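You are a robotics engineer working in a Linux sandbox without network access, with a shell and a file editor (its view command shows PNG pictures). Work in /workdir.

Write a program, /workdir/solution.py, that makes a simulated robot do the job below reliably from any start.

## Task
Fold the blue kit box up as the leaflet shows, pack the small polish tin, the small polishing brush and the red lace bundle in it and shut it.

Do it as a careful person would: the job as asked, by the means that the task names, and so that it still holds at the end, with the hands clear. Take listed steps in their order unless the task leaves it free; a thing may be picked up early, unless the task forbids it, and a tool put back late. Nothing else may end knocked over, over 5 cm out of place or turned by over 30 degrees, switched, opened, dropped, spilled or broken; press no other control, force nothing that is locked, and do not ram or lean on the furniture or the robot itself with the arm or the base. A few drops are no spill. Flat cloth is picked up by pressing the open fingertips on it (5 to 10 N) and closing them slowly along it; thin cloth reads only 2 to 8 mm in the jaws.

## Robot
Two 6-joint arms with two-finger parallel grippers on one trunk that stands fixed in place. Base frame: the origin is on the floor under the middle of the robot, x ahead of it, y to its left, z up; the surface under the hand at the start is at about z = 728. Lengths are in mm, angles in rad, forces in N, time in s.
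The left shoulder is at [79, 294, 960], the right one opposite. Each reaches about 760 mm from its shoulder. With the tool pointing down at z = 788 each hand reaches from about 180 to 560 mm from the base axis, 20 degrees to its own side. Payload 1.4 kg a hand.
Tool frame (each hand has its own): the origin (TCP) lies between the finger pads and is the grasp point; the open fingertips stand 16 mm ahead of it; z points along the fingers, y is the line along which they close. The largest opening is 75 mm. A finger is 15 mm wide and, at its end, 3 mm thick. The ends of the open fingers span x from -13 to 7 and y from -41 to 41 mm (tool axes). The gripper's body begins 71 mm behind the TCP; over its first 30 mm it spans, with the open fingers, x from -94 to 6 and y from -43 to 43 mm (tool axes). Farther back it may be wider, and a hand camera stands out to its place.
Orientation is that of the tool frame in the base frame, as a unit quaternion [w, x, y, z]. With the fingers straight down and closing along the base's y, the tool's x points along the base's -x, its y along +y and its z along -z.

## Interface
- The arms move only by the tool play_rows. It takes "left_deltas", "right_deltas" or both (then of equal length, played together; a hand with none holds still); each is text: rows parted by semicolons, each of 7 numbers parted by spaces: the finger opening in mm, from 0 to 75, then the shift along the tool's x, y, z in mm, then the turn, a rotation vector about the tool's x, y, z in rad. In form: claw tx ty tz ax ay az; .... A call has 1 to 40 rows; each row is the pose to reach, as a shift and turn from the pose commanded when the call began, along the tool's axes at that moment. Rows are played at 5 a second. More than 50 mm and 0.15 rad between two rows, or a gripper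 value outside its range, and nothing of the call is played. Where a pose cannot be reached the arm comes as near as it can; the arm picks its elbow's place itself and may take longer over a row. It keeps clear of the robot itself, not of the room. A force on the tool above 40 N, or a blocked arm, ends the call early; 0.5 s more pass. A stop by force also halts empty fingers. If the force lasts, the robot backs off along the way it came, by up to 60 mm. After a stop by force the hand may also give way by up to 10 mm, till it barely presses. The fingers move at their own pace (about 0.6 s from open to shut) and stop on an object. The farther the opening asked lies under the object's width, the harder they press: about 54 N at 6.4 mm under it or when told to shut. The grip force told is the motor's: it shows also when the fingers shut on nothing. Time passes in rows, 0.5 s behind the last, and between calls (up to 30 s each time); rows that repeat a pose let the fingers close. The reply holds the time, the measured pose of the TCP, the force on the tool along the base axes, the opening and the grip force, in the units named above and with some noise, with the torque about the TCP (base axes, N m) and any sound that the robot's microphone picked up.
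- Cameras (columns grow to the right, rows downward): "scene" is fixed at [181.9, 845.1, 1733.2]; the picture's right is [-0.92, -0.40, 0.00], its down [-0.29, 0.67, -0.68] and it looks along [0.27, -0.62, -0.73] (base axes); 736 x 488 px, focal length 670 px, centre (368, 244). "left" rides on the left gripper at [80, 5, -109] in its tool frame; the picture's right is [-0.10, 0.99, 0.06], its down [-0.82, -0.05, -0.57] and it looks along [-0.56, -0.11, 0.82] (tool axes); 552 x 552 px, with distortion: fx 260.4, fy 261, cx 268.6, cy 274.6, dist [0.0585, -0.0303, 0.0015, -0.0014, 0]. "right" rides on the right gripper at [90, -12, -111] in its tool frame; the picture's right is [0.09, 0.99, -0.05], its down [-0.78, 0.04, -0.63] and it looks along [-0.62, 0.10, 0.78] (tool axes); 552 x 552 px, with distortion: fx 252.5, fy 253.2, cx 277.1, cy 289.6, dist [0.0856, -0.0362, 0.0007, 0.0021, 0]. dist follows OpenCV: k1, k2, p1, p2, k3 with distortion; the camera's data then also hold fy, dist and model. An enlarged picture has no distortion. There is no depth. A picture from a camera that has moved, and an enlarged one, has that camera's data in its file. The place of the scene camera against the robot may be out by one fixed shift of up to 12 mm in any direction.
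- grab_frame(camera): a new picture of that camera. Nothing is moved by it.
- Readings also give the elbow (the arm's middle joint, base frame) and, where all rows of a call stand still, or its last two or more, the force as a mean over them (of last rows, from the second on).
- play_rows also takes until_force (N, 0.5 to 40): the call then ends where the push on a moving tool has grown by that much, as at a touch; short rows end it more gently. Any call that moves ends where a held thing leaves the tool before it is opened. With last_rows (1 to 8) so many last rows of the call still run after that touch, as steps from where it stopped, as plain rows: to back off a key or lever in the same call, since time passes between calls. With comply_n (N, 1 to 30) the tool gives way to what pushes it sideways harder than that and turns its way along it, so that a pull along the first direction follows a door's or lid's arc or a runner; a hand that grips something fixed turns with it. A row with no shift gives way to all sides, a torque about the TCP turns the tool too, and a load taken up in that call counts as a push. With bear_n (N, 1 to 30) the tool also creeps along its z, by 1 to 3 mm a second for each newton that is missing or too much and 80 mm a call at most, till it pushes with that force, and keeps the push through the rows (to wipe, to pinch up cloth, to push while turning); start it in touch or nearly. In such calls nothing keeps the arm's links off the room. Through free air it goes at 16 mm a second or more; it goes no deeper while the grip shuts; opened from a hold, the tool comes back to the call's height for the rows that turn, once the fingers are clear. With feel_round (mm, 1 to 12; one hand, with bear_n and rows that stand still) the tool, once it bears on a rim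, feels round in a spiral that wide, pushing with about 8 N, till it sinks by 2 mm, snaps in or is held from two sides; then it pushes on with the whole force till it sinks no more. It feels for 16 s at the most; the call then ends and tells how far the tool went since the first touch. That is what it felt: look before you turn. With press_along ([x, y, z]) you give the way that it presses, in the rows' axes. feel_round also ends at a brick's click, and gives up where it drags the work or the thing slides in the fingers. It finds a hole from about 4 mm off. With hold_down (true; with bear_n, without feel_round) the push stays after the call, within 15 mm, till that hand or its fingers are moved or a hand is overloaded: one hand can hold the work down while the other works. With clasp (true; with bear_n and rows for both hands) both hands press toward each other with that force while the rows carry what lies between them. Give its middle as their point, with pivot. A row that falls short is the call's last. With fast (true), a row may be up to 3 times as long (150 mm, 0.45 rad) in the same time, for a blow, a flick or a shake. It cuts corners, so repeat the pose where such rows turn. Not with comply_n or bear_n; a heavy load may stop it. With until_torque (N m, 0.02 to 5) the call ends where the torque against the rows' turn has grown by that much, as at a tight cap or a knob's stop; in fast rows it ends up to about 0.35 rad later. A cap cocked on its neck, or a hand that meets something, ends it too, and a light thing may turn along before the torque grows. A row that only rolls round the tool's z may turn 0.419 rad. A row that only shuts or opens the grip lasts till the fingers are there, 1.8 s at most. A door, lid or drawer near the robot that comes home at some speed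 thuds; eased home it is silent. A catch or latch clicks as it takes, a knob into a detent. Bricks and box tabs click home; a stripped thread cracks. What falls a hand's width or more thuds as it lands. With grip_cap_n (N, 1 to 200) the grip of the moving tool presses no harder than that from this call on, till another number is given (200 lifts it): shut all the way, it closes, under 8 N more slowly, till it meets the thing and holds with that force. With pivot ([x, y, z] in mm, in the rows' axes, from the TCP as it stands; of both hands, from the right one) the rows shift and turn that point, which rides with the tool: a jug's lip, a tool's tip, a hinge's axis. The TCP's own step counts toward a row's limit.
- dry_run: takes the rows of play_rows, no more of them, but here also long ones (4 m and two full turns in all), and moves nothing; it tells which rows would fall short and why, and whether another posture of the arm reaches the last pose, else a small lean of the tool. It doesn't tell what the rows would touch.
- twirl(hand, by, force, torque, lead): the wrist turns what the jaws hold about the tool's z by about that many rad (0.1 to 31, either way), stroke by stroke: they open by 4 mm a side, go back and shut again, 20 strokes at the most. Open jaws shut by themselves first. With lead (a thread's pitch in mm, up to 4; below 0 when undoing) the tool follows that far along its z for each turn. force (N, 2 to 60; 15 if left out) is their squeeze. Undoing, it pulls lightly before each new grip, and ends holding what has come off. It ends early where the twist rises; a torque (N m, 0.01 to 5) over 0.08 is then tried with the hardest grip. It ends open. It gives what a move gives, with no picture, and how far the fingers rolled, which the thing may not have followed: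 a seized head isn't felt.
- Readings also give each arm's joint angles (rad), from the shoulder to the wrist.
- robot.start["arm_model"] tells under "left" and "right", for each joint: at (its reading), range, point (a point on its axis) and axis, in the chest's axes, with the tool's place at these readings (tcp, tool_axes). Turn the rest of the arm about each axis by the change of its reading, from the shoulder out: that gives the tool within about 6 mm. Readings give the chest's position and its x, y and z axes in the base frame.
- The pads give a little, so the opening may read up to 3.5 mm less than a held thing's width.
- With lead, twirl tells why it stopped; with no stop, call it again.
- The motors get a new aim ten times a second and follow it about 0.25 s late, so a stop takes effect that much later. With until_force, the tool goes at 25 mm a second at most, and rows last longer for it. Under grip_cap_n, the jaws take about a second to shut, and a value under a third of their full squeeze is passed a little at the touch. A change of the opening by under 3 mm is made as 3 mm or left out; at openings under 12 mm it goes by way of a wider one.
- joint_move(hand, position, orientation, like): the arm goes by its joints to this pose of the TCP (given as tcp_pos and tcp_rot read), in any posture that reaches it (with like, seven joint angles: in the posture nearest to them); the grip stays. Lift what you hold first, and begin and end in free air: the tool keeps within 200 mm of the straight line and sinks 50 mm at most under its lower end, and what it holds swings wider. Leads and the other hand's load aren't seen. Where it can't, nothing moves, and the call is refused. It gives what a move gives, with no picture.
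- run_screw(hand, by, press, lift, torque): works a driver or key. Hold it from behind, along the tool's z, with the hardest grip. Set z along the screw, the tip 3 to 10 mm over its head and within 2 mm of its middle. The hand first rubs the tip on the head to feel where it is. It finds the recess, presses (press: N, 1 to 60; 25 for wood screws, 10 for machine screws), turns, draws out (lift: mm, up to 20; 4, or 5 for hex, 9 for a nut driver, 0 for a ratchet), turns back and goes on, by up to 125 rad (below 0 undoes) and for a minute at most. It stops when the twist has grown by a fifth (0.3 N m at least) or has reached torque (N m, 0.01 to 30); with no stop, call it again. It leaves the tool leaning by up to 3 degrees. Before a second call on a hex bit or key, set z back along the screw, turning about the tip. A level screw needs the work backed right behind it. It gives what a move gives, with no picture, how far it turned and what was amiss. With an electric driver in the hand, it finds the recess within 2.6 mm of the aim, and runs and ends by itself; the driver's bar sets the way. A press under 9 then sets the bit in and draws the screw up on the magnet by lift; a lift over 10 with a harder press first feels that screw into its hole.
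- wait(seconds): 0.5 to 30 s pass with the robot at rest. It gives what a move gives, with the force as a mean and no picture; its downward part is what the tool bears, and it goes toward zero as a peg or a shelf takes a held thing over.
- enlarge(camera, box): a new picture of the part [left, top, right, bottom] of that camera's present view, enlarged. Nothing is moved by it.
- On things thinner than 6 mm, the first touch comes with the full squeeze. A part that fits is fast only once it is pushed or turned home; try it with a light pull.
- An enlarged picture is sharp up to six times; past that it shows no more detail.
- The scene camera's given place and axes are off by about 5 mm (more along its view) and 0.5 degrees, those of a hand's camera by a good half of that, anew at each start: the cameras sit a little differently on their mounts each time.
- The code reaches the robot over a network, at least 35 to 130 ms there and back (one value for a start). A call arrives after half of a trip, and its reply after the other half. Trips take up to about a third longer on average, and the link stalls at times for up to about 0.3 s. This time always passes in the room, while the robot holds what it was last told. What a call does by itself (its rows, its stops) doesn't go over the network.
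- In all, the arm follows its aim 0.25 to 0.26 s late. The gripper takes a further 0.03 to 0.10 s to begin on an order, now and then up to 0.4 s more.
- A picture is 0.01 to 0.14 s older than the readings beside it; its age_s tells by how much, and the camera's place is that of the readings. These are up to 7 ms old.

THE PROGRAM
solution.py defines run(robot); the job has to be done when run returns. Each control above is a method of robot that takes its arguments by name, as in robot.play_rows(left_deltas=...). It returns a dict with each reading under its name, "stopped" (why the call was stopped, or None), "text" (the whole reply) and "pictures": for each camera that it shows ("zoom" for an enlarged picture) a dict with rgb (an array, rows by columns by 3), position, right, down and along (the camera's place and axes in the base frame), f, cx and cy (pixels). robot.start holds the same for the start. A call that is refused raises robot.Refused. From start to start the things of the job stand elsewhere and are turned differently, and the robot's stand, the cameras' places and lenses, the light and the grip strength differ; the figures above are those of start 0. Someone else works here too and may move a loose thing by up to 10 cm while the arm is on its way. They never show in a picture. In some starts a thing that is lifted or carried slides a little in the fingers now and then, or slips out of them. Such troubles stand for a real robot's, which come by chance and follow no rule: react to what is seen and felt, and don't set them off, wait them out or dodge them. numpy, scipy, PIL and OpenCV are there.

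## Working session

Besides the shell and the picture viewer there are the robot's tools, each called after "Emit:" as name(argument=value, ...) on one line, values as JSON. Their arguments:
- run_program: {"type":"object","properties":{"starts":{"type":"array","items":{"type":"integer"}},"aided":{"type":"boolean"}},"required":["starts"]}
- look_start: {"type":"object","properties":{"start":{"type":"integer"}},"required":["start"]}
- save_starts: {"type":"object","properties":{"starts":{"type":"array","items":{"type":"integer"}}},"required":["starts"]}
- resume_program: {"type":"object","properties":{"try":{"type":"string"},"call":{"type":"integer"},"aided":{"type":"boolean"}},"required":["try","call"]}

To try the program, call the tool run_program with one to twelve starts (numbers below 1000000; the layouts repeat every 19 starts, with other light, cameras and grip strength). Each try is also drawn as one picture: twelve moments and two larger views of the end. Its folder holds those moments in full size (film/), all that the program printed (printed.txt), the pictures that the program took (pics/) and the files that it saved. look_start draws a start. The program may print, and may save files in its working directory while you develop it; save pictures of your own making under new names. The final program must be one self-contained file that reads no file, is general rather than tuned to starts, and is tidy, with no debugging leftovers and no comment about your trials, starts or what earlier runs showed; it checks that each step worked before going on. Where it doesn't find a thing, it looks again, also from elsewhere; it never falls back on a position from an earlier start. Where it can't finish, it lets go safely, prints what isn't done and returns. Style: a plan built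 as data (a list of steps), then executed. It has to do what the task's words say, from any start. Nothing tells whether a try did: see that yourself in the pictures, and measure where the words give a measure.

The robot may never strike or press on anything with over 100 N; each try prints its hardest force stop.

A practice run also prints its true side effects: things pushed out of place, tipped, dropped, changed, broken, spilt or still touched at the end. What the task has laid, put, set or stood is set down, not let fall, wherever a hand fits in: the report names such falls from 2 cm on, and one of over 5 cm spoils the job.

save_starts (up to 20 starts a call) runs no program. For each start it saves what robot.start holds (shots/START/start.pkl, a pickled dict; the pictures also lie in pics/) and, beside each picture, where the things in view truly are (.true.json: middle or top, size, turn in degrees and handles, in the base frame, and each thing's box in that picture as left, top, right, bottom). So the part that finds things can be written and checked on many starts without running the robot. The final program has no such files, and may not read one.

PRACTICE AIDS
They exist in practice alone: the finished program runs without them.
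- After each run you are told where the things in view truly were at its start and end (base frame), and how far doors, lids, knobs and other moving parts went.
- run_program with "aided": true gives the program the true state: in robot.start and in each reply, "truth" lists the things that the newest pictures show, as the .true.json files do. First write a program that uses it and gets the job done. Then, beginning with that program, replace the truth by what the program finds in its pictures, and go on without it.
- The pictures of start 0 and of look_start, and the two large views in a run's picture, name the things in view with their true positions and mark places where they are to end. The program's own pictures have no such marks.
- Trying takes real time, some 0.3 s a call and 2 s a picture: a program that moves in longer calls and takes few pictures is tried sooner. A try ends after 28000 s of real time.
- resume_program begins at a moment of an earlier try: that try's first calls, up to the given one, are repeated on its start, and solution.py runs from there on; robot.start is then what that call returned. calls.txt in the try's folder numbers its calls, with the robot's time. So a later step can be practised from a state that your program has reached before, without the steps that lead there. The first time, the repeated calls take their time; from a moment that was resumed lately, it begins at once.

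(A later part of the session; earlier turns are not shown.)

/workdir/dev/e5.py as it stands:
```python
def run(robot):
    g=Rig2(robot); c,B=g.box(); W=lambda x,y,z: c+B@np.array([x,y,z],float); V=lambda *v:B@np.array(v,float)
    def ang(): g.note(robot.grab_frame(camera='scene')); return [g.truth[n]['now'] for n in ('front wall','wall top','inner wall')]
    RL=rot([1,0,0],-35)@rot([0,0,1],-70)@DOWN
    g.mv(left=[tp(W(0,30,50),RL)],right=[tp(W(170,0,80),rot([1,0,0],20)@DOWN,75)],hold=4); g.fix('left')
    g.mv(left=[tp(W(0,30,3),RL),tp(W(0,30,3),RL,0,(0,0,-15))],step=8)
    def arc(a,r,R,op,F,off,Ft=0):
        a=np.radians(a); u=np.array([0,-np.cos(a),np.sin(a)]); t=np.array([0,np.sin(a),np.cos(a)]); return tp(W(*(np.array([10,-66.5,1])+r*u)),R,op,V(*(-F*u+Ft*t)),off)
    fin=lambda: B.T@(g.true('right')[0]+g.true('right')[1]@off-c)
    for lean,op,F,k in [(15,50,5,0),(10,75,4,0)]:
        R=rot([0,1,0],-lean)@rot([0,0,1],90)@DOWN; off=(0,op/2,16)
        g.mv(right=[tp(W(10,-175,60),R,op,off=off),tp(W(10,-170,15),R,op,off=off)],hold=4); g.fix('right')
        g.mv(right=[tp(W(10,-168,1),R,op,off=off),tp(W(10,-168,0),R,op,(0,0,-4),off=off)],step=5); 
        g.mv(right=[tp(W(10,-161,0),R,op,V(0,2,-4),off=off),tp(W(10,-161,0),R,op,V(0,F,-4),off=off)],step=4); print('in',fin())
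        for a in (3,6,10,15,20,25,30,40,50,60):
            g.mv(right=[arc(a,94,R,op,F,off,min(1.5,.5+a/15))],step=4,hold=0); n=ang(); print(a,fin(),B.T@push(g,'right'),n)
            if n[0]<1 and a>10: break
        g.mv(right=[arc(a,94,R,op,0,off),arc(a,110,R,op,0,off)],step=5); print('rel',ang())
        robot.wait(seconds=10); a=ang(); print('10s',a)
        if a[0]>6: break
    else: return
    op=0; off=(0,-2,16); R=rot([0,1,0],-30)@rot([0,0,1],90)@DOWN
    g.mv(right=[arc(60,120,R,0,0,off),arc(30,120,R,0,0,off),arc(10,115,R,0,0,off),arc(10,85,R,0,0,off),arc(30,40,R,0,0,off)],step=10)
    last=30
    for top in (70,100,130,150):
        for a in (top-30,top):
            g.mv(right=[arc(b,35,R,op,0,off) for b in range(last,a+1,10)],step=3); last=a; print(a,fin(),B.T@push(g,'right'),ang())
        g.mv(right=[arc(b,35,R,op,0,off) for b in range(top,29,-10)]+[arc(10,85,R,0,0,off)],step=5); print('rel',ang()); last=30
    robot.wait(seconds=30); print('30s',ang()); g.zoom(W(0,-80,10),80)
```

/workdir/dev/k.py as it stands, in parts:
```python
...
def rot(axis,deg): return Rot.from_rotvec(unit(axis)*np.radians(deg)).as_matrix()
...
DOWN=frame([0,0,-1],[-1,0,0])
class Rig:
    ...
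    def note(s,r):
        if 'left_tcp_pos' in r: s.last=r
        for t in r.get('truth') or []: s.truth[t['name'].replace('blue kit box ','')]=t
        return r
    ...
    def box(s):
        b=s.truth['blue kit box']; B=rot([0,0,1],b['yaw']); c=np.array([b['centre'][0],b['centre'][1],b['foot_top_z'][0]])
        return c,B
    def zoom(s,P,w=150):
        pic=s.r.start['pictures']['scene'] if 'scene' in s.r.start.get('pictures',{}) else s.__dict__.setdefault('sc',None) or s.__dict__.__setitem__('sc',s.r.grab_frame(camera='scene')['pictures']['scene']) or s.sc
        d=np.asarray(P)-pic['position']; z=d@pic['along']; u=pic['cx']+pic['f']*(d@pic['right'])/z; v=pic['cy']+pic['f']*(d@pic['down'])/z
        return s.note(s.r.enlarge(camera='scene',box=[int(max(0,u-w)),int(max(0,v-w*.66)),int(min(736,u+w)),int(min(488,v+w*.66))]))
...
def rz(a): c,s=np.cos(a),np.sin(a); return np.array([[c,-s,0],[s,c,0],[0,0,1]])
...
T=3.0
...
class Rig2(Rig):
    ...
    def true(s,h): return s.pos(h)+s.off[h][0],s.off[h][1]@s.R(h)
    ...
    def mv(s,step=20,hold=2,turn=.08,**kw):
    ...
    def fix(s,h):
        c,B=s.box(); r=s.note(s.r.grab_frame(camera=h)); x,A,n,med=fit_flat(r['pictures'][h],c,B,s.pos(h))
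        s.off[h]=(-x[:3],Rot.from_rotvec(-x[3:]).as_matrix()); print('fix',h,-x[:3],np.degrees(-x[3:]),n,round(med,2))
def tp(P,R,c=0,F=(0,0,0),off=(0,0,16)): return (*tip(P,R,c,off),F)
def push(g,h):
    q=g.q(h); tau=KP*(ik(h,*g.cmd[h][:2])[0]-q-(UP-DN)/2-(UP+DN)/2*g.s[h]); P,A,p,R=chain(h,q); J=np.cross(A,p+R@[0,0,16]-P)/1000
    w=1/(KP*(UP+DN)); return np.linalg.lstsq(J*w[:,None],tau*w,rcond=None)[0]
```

Emit:
run_program(starts=[6], aided=true)

```text
start 6: the program ran to its end; ended at 59 s after 35 calls; force stops 0; side effects: kit box is still touched; picture: runs/011_start6/film.png
truly, at the start (base frame, mm): blue kit box middle [394.0, 36.0, 741.0], turned -90.0 degrees; small polish tin middle [453.0, 265.0, 749.0], turned 18.0 degrees; blue kit box inside top [396.0, 36.0, 742.0], turned -90.0 degrees; small polishing brush middle [353.0, 343.0, 750.0], turned 163.0 degrees; red lace bundle middle [319.0, -270.0, 748.0], turned -14.0 degrees; blue kit box right front ear middle [302.0, -83.0, 741.0], turned to -0.0 degrees (shut 90.0, open 0.0); blue kit box wall top middle [279.0, 37.0, 741.0], turned to -0.0 degrees (shut 90.0, open 0.0); blue kit box inner wall middle [254.0, 37.0, 741.0], turned to 0.0 degrees (shut 90.0, open 0.0); blue kit box front wall middle [305.0, 36.0, 741.0], turned to -0.0 degrees (shut 90.0, open 0.0); blue kit box left front ear middle [303.0, 155.0, 741.0], turned to -0.0 degrees (shut 90.0, open 0.0); blue kit box right side middle [393.0, -83.0, 741.0], turned to 0.0 degrees (shut 90.0, open 0.0); blue kit box left side middle [395.0, 155.0, 741.0], turned to 0.0 degrees (shut 90.0, open 0.0); blue kit box left back ear middle [484.0, 154.0, 741.0], turned to 0.0 degrees (shut 90.0, open 0.0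); blue kit box right back ear middle [482.0, -84.0, 741.0], turned to 0.0 degrees (shut 90.0, open 0.0); blue kit box back wall middle [483.0, 35.0, 741.0], turned to -0.0 degrees (shut 90.0, open 0.0); blue kit box left lid wing middle [571.0, 143.0, 741.0], turned to 0.0 degrees (shut 90.0, open 0.0)
truly, at the end (base frame, mm): blue kit box middle [395.0, 35.0, 741.0], turned -90.0 degrees; small polish tin middle [453.0, 265.0, 749.0], turned 18.0 degrees; blue kit box inside top [397.0, 35.0, 742.0], turned -90.0 degrees; small polishing brush middle [353.0, 343.0, 750.0], turned 163.0 degrees; red lace bundle middle [319.0, -270.0, 748.0], turned -14.0 degrees; blue kit box back wall middle [484.0, 34.0, 741.0], turned to 0.0 degrees (shut 90.0, open 0.0); blue kit box inner wall middle [255.0, 36.0, 741.0], turned to 0.0 degrees (shut 90.0, open 0.0); blue kit box left side middle [396.0, 154.0, 741.0], turned to 0.0 degrees (shut 90.0, open 0.0); blue kit box front wall middle [306.0, 35.0, 741.0], turned to -0.0 degrees (shut 90.0, open 0.0); blue kit box wall top middle [280.0, 36.0, 741.0], turned to -0.0 degrees (shut 90.0, open 0.0); blue kit box left back ear middle [485.0, 153.0, 741.0], turned to 0.0 degrees (shut 90.0, open 0.0); blue kit box right side middle [394.0, -84.0, 741.0], turned to 0.0 degrees (shut 90.0, open 0.0); blue kit box right back ear middle [483.0, -85.0, 741.0], turned to 0.0 degrees (shut 90.0, open 0.0); blue kit box lid middle [568.0, 34.0, 741.0], turned to -0.0 degrees (shut 90.0, open 0.0); blue kit box left front ear middle [304.0, 154.0, 741.0], turned to 0.0 degrees (shut 90.0, open 0.0); blue kit box right front ear middle [303.0, -84.0, 741.0], turned to -0.0 degrees (shut 90.0, open 0.0)
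truly, parts that move: blue kit box right front ear turns from 90 (shut) to 0 (open) degrees: -0 at the start, -0 to -0 on the way, -0 at the end; blue kit box wall top turns from 90 (shut) to 0 (open) degrees: -0 at the start, -0 to -0 on the way, -0 at the end; blue kit box inner wall turns from 90 (shut) to 0 (open) degrees: 0 at the start, 0 to 0 on the way, 0 at the end; blue kit box front wall turns from 90 (shut) to 0 (open) degrees: -0 at the start, -0 to -0 on the way, -0 at the end; blue kit box left front ear turns from 90 (shut) to 0 (open) degrees: -0 at the start, -0 to -0 on the way, 0 at the end; blue kit box right side turns from 90 (shut) to 0 (open) degrees: 0 at the start, 0 to 0 on the way, 0 at the end; blue kit box left side turns from 90 (shut) to 0 (open) degrees: 0 at the start, 0 to 0 on the way, 0 at the end; blue kit box left back ear turns from 90 (shut) to 0 (open) degrees: 0 at the start, 0 to 0 on the way, 0 at the end
fix left [ 1.7  1.2 -0.5] [ 0.5 -4.  -1.7] 184 0.24
["right hand out of reach, approached as far as the arm can: row 21 (row 21: the arm would meet the robot's body; short by 3.0 mm and 0.017 rad)"]
fix right [5.3 4.  1. ] [ 0.5 -2.1  0.9] 157 0.2
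in [   3.5 -148.2   46. ]
3 [  -3.5 -138.4   62.2] [ -2.8   8.9 -17.1] [-0.0, -0.0, -0.0]
6 [  -2.6 -138.5   65.5] [ -2.8   9.1 -17.5] [-0.0, -0.0, -0.0]
10 [  -2.6 -137.8   72.6] [ -2.7   9.4 -18.1] [-0.0, -0.0, -0.0]
15 [  -2.7 -135.8   80.5] [ -2.7   9.5 -18.4] [-0.0, -0.0, -0.0]
rel [-0.0, -0.0, -0.0]
10s [-0.0, -0.0, -0.0]
['right hand out of reach, approached as far as the arm can: row 2 (row 2: the arm would meet the other arm; short by 8.0 mm and 0.017 rad)']
fix right [ 3.9  5.2 -0.6] [ 0.6 -2.3  1.3] 167 0.25
['right hand out of reach, approached as far as the arm can: row 3 (row 3: the arm would meet the other arm; short by 10.0 mm and 0.035 rad)']
in [  -3.6 -163.6  102.2]
['right hand out of reach, approached as far as the arm can: row 1 (row 1: the arm would meet the other arm; short by 23.0 mm and 0.052 rad)']
3 [  -3.4 -163.1  102.2] [ -2.9  15.3 -42.1] [-0.0, -0.0, -0.0]
['right hand out of reach, approached as far as the arm can: row 2 (row 2: the arm would meet the other arm; short by 5.0 mm and 0.0 rad)']
6 [  -3.4 -163.1  102.2] [ -2.6  14.9 -40.5] [-0.0, -0.0, -0.0]
['right hand out of reach, approached as far as the arm can: row 1 (row 1: the arm would meet the other arm; short by 4.0 mm and 0.0 rad)']
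10 [  -3.4 -163.1  102.2] [ -2.2  14.4 -38.4] [-0.0, -0.0, 0.0]
['right hand out of reach, approached as far as the arm can: row 1 (row 1: the arm would meet the other arm; short by 3.0 mm and 0.0 rad)']
15 [  -3.4 -163.1  102.2] [ -1.7  13.9 -35.9] [-0.0, -0.0, 0.0]
rel [-0.0, -0.0, 0.0]
10s [-0.0, -0.0, 0.0]
```

```bash
cd /workdir/dev; sed -i 's/    RL=rot(\[1,0,0\],-35)@rot(\[0,0,1\],-70)@DOWN/    G=B@rz(np.pi\/2); RL=rot([1,0,0],-35)@rot([0,0,1],-70)@DOWN/; s/R=rot(\[0,1,0\],-lean)@/R=G@rot([0,1,0],-lean)@/; s/R=rot(\[0,1,0\],-30)@/R=G@rot([0,1,0],-30)@/; s/W(0,30,/W(-10,20,/g; s/right=\[tp(W(170,0,80),rot(\[1,0,0\],20)@DOWN,75)\]/right=[tp([300,-150,830],rot([0,0,1],90)@DOWN,75)]/' e5.py; cat k.py e5.py > ../solution.py
```

```text
(no output)
```

Emit:
run_program(starts=[0], aided=true)

```text
start 0: the program ran to its end; ended at 63 s after 41 calls; force stops 0; side effects: kit box is still touched; picture: runs/012_start0/film.png
truly, at the start (base frame, mm): blue kit box middle [490.0, 49.0, 730.0], turned -58.0 degrees; small polish tin middle [587.0, 336.0, 738.0], turned 116.0 degrees; small polishing brush middle [352.0, -152.0, 739.0], turned -122.0 degrees; red lace bundle middle [429.0, 255.0, 737.0], turned 124.0 degrees; blue kit box inner wall middle [371.0, -26.0, 730.0], turned to 0.0 degrees (shut 90.0, open 0.0); blue kit box left side middle [426.0, 150.0, 730.0], turned to 0.0 degrees (shut 90.0, open 0.0); blue kit box wall top middle [393.0, -13.0, 730.0], turned to -0.0 degrees (shut 90.0, open 0.0); blue kit box left front ear middle [348.0, 100.0, 730.0], turned to -0.0 degrees (shut 90.0, open 0.0); blue kit box front wall middle [414.0, 1.0, 730.0], turned to -0.0 degrees (shut 90.0, open 0.0); blue kit box left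 back ear middle [501.0, 197.0, 730.0], turned to 0.0 degrees (shut 90.0, open 0.0); blue kit box right front ear middle [476.0, -100.0, 730.0], turned to -0.0 degrees (shut 90.0, open 0.0); blue kit box right side middle [554.0, -51.0, 730.0], turned to 0.0 degrees (shut 90.0, open 0.0); blue kit box left lid wing middle [580.0, 235.0, 730.0], turned to 0.0 degrees (shut 90.0, open 0.0); blue kit box back wall middle [565.0, 97.0, 730.0], turned to -0.0 degrees (shut 90.0, open 0.0); shaped foam pad middle [496.0, -303.0, 733.0], turned -23.0 degrees; blue kit box lid middle [636.0, 142.0, 730.0], turned to -0.0 degrees (shut 90.0, open 0.0)
truly, at the end (base frame, mm): blue kit box middle [490.0, 49.0, 730.0], turned -58.0 degrees; small polish tin middle [587.0, 336.0, 738.0], turned 116.0 degrees; blue kit box inside top [492.0, 50.0, 731.0], turned -58.0 degrees; small polishing brush middle [352.0, -152.0, 739.0], turned -122.0 degrees; red lace bundle middle [429.0, 255.0, 737.0], turned 124.0 degrees; blue kit box back wall middle [566.0, 97.0, 730.0], turned to 0.0 degrees (shut 90.0, open 0.0); blue kit box inner wall middle [372.0, -27.0, 730.0], turned to 0.2 degrees (shut 90.0, open 0.0); blue kit box wall top middle [393.0, -13.0, 730.0], turned to 0.2 degrees (shut 90.0, open 0.0); blue kit box front wall middle [415.0, 1.0, 730.0], turned to 0.0 degrees (shut 90.0, open 0.0); blue kit box left side middle [426.0, 149.0, 730.0], turned to 0.0 degrees (shut 90.0, open 0.0); blue kit box left back ear middle [501.0, 197.0, 730.0], turned to 0.0 degrees (shut 90.0, open 0.0); blue kit box right front ear middle [477.0, -101.0, 730.0], turned to -0.0 degrees (shut 90.0, open 0.0); blue kit box right side middle [554.0, -52.0, 730.0], turned to 0.0 degrees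 (shut 90.0, open 0.0); blue kit box lid middle [637.0, 142.0, 730.0], turned to -0.0 degrees (shut 90.0, open 0.0); blue kit box right back ear middle [629.0, -4.0, 730.0], turned to 0.0 degrees (shut 90.0, open 0.0); blue kit box left front ear middle [349.0, 100.0, 730.0], turned to 0.0 degrees (shut 90.0, open 0.0)
truly, parts that move: blue kit box inner wall turns from 90 (shut) to 0 (open) degrees: 0 at the start, 0 to 5.8 on the way, 0.2 at the end; blue kit box left side turns from 90 (shut) to 0 (open) degrees: 0 at the start, 0 to 0 on the way, 0 at the end; blue kit box wall top turns from 90 (shut) to 0 (open) degrees: -0 at the start, -0 to 6.8 on the way, 0.2 at the end; blue kit box left front ear turns from 90 (shut) to 0 (open) degrees: -0 at the start, -0 to -0 on the way, 0 at the end; blue kit box front wall turns from 90 (shut) to 0 (open) degrees: -0 at the start, -0 to 11.3 on the way, 0 at the end; blue kit box left back ear turns from 90 (shut) to 0 (open) degrees: 0 at the start, 0 to 0 on the way, 0 at the end; blue kit box right front ear turns from 90 (shut) to 0 (open) degrees: -0 at the start, -0 to -0 on the way, -0 at the end; blue kit box right side turns from 90 (shut) to 0 (open) degrees: 0 at the start, 0 to 0 on the way, 0 at the end
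fix left [ 0.7 10.3  1. ] [ 0.8  0.  -3.5] 156 0.23
fix right [-9.  10.3  1.4] [ 2.5 -2.2 -2.1] 157 0.24
in [   7.3 -160.2   -2. ]
3 [   7.6 -158.7    3.3] [0.3 4.4 1.9] [2.2, 0.6, 0.3]
6 [   7.5 -158.6    8. ] [0.3 4.5 1.7] [3.9, 1.9, 1.5]
10 [   7.7 -157.5   14.5] [0.2 4.5 2. ] [6.2, 3.7, 3.1]
15 [   8.  -155.6   22.1] [0.2 4.6 1.9] [9.0, 5.8, 5.0]
20 [   0.3 -113.7   49.9] [ 0.8  1.  -0.1] [0.0, 0.1, 0.4]
rel [0.0, 0.1, 0.4]
10s [0.0, 0.1, 0.4]
fix right [-6.8  6.4  0.9] [ 2.6 -2.3 -2.3] 109 0.26
in [   9.9 -165.1   -1. ]
3 [   9.5 -159.7    2.7] [-0.1  3.3  2.4] [2.0, 0.4, 0.4]
6 [   9.6 -159.3    7.3] [-0.2  3.1  3. ] [3.7, 1.6, 1.2]
10 [   9.5 -158.8   13.2] [-0.1  3.3  2.7] [5.8, 3.0, 2.5]
15 [   9.7 -157.2   20.9] [-0.2  3.6  2.6] [8.7, 5.1, 4.3]
20 [   9.7 -155.3   27.6] [-0.2  3.5  2.5] [11.3, 6.8, 5.8]
25 [   3.4 -119.1   48.5] [0.6 0.5 0.8] [0.0, 0.2, 0.2]
rel [0.0, 0.2, 0.2]
10s [0.0, 0.2, 0.2]
```

```bash
cd /workdir/dev
cat > e6.py <<'EOF'
def run(robot):
    g=Rig2(robot); c,B=g.box(); W=lambda x,y,z: c+B@np.array([x,y,z],float); V=lambda *v:B@np.array(v,float)
    def ang(): g.note(robot.grab_frame(camera='scene')); return [g.truth[n]['now'] for n in ('front wall','wall top','inner wall')],g.truth['blue kit box']['centre'],g.truth['blue kit box']['tilt']
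    G=B@rz(np.pi/2); RL=rot([1,0,0],-50)@rot([0,0,1],-70)@DOWN
    R=G@rot([1,0,0],25)@rot([0,1,0],-10)@rot([0,0,1],90)@DOWN; op=0; off=(0,-2,16)
    g.mv(left=[tp(W(-50,20,50),RL)],right=[tp(W(30,-175,40),R,0)],hold=4); g.fix('left'); g.fix('right')
    g.mv(left=[tp(W(-50,20,3),RL),tp(W(-50,20,3),RL,0,(0,0,-20))],step=8)
    def arc(a,r,R,op,F,off,Ft=0):
        a=np.radians(a); u=np.array([0,-np.cos(a),np.sin(a)]); t=np.array([0,np.sin(a),np.cos(a)]); return tp(W(*(np.array([30,-66.5,1])+r*u)),R,op,V(*(-F*u+Ft*t)),off)
    fin=lambda: B.T@(g.true('right')[0]+g.true('right')[1]@off-c)
    R2=G@rot([1,0,0],25)@rot([0,1,0],-45)@rot([0,0,1],90)@DOWN
    g.mv(right=[tp(W(30,-175,-15),R,0,off=off),tp(W(30,-155,-12),R2,0,off=off),tp(W(30,-140,5),R2,0,off=off),tp(W(30,-120,15),R2,0,off=off),arc(25,40,R2,0,0,off,3)],step=6); print(fin(),ang()); g.zoom(W(0,-80,10),120)
    last=30; R=R2
    for top in (40,70,100,130,150):
        for a in (top-10,top):
            g.mv(right=[arc(b,38,R,op,0,off,5) for b in range(last,a+1,10)],step=3); last=a; print(a,fin(),B.T@push(g,'right'),ang())
        g.mv(right=[arc(b,38,R,op,0,off) for b in range(top,29,-10)]+[arc(5,75,R,0,0,off)],step=5); print('rel',ang()); last=30
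    robot.wait(seconds=30); print('30s',ang()); g.zoom(W(0,-80,10),120)
EOF
cat k.py e6.py > ../solution.py
```

```text
(no output)
```

Emit:
run_program(starts=[14], aided=true)

```text
start 14: the program ran to its end; ended at 118 s after 42 calls; force stops 0; side effects: kit box is still touched; kit polish is still touched; picture: runs/013_start14/film.png
truly, at the start (base frame, mm): blue kit box middle [448.0, 19.0, 739.0], turned -97.0 degrees; small polish tin middle [447.0, 231.0, 747.0], turned 136.0 degrees; blue kit box inside top [450.0, 19.0, 741.0], turned -97.0 degrees; small polishing brush middle [428.0, -169.0, 749.0], turned 139.0 degrees; red lace bundle middle [520.0, 238.0, 747.0], turned 131.0 degrees; blue kit box right front ear middle [343.0, -88.0, 739.0], turned to -0.0 degrees (shut 90.0, open 0.0); blue kit box inner wall middle [309.0, 36.0, 739.0], turned to -0.0 degrees (shut 90.0, open 0.0); blue kit box wall top middle [334.0, 33.0, 739.0], turned to -0.0 degrees (shut 90.0, open 0.0); blue kit box front wall middle [360.0, 30.0, 739.0], turned to -0.0 degrees (shut 90.0, open 0.0); blue kit box left front ear middle [372.0, 148.0, 739.0], turned to -0.0 degrees (shut 90.0, open 0.0); blue kit box right side middle [434.0, -99.0, 739.0], turned to 0.0 degrees (shut 90.0, open 0.0); blue kit box left side middle [463.0, 137.0, 739.0], turned to 0.0 degrees (shut 90.0, open 0.0); blue kit box right back ear middle [522.0, -110.0, 739.0], turned to 0.0 degrees (shut 90.0, open 0.0); blue kit box back wall middle [537.0, 8.0, 739.0], turned to -0.0 degrees (shut 90.0, open 0.0); blue kit box left back ear middle [551.0, 126.0, 739.0], turned to 0.0 degrees (shut 90.0, open 0.0); blue kit box right lid wing middle [610.0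, -110.0, 739.0], turned to 0.0 degrees (shut 90.0, open 0.0)
truly, at the end (base frame, mm): blue kit box middle [479.0, 23.0, 739.0], turned -93.0 degrees; small polish tin middle [451.0, 228.0, 748.0], turned 136.0 degrees; blue kit box inside top [481.0, 23.0, 741.0], turned -93.0 degrees; small polishing brush middle [428.0, -169.0, 749.0], turned 139.0 degrees; red lace bundle middle [520.0, 238.0, 747.0], turned 131.0 degrees; blue kit box left side middle [486.0, 142.0, 739.0], turned to 0.0 degrees (shut 90.0, open 0.0); blue kit box inner wall middle [339.0, 31.0, 739.0], turned to -0.0 degrees (shut 90.0, open 0.0); blue kit box back wall middle [568.0, 18.0, 739.0], turned to 0.0 degrees (shut 90.0, open 0.0); blue kit box front wall middle [390.0, 28.0, 739.0], turned to 0.1 degrees (shut 90.0, open 0.0); blue kit box left back ear middle [575.0, 136.0, 739.0], turned to 0.0 degrees (shut 90.0, open 0.0); blue kit box wall top middle [364.0, 30.0, 739.0], turned to -0.0 degrees (shut 90.0, open 0.0); blue kit box left front ear middle [395.0, 147.0, 739.0], turned to 0.0 degrees (shut 90.0, open 0.0); blue kit box right front ear middle [380.0, -90.0, 739.0], turned to 0.0 degrees (shut 90.0, open 0.0); blue kit box right side middle [472.0, -96.0, 739.0], turned to 0.1 degrees (shut 90.0, open 0.0); blue kit box lid middle [652.0, 12.0, 739.0], turned to -0.0 degrees (shut 90.0, open 0.0); blue kit box left lid wing middle [661.0, 121.0, 739.0], turned to 0.0 degrees (shut 90.0, open 0.0)
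truly, parts that move: blue kit box right front ear turns from 90 (shut) to 0 (open) degrees: -0 at the start, -0 to -0 on the way, 0 at the end; blue kit box inner wall turns from 90 (shut) to 0 (open) degrees: -0 at the start, -0.8 to 0.1 on the way, -0 at the end; blue kit box wall top turns from 90 (shut) to 0 (open) degrees: -0 at the start, -0.3 to 0.4 on the way, -0 at the end; blue kit box front wall turns from 90 (shut) to 0 (open) degrees: -0 at the start, -0 to 2.2 on the way, 0.1 at the end; blue kit box left front ear turns from 90 (shut) to 0 (open) degrees: -0 at the start, -0 to -0 on the way, 0 at the end; blue kit box right side turns from 90 (shut) to 0 (open) degrees: 0 at the start, 0 to 0.1 on the way, 0.1 at the end; blue kit box left side turns from 90 (shut) to 0 (open) degrees: 0 at the start, 0 to 0 on the way, 0 at the end; blue kit box right back ear turns from 90 (shut) to 0 (open) degrees: 0 at the start, 0 to 0 on the way, 0 at the end
fix left [-4.3  5.2  0.3] [ 0.6  0.1 -0.7] 276 0.24
fix right [ 0.9 -4.3  0. ] [-1.2 -1.2 -0.1] 170 0.23
["right hand out of reach, approached as far as the arm can: row 16 (row 16: the arm would meet the robot's body; short by 12.0 mm and 0.105 rad)"]
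[  32.8 -163.4  -16.8] ([0.0, -0.0, -0.0], [448.0, 19.0, 739.0], 0)
30 [  35.7 -156.8  -14.4] [-0.8 17.1  1.6] ([0.0, -0.0, -0.0], [448.0, 19.0, 739.0], 0)
40 [  35.6 -156.3  -14.9] [-0.3 17.8  0.8] ([0.3, -0.3, -0.8], [448.0, 19.0, 739.0], 0)
["right hand out of reach, approached as far as the arm can: row 4 (row 4: the arm would meet the robot's body; short by 17.0 mm and 0.017 rad)"]
rel ([0.3, -0.3, -0.8], [448.0, 19.0, 739.0], 0)
60 [  32.4 -126.3  -13.6] [11.7 -1.9 57.7] ([2.2, 0.4, 0.1], [475.0, 22.0, 739.0], 0)
70 [  32.3 -125.7  -14.2] [11.   1.3 55. ] ([2.0, 0.4, 0.1], [476.0, 23.0, 739.0], 0)
rel ([1.1, 0.4, 0.1], [476.0, 23.0, 739.0], 0)
90 [  22.8 -124.2  -21.2] [11.2  6.3 47.5] ([0.0, -0.0, -0.0], [478.0, 23.0, 739.0], 0)
100 [  22.2 -123.8  -22.8] [ 9.9  9.  40.4] ([0.0, -0.0, -0.0], [478.0, 23.0, 739.0], 0)
rel ([0.0, -0.0, -0.0], [478.0, 23.0, 739.0], 0)
120 [  16.6 -122.3  -31.1] [ 9.3 12.6 32.1] ([0.0, -0.0, -0.0], [479.0, 23.0, 739.0], 0)
130 [  15.  -123.6  -36.1] [ 8.3 14.3 27.1] ([0.0, -0.0, -0.0], [479.0, 23.0, 739.0], 0)
rel ([0.1, -0.0, -0.0], [479.0, 23.0, 739.0], 0)
140 [  11.3 -124.6  -40.8] [ 8.2 15.6 23.2] ([0.1, -0.0, -0.0], [479.0, 23.0, 739.0], 0)
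150 [  10.4 -126.4  -46.8] [ 7.2 17.1 18.7] ([0.1, -0.0, -0.0], [479.0, 23.0, 739.0], 0)
rel ([0.1, -0.0, -0.0], [479.0, 23.0, 739.0], 0)
30s ([0.1, -0.0, -0.0], [479.0, 23.0, 739.0], 0)
```

```bash
cd /workdir; ls; wc dev/*.py
```

```text
dev
pics
runs
shots
solution.py
start0
   22    66  1159 dev/e1.py
   23    87  1586 dev/e2.py
   20    77  1355 dev/e3.py
   34   109  2457 dev/e4.py
   29    98  2237 dev/e5.py
   18    74  1617 dev/e6.py
  205   696 13070 dev/k.py
   18    58  1226 dev/kin0.py
   64   234  3817 dev/lib0.py
   47   177  3197 dev/mv1.py
   14    45   792 dev/t1.py
   19    88  1411 dev/t2.py
   18    98  1431 dev/t3.py
   16    50   823 dev/t4.py
   30   107  3033 dev/t5.py
   15    47   893 dev/t6.py
   25    88  1485 dev/util.py
   76   227  4830 dev/vis0.py
  693  2426 46419 total
```

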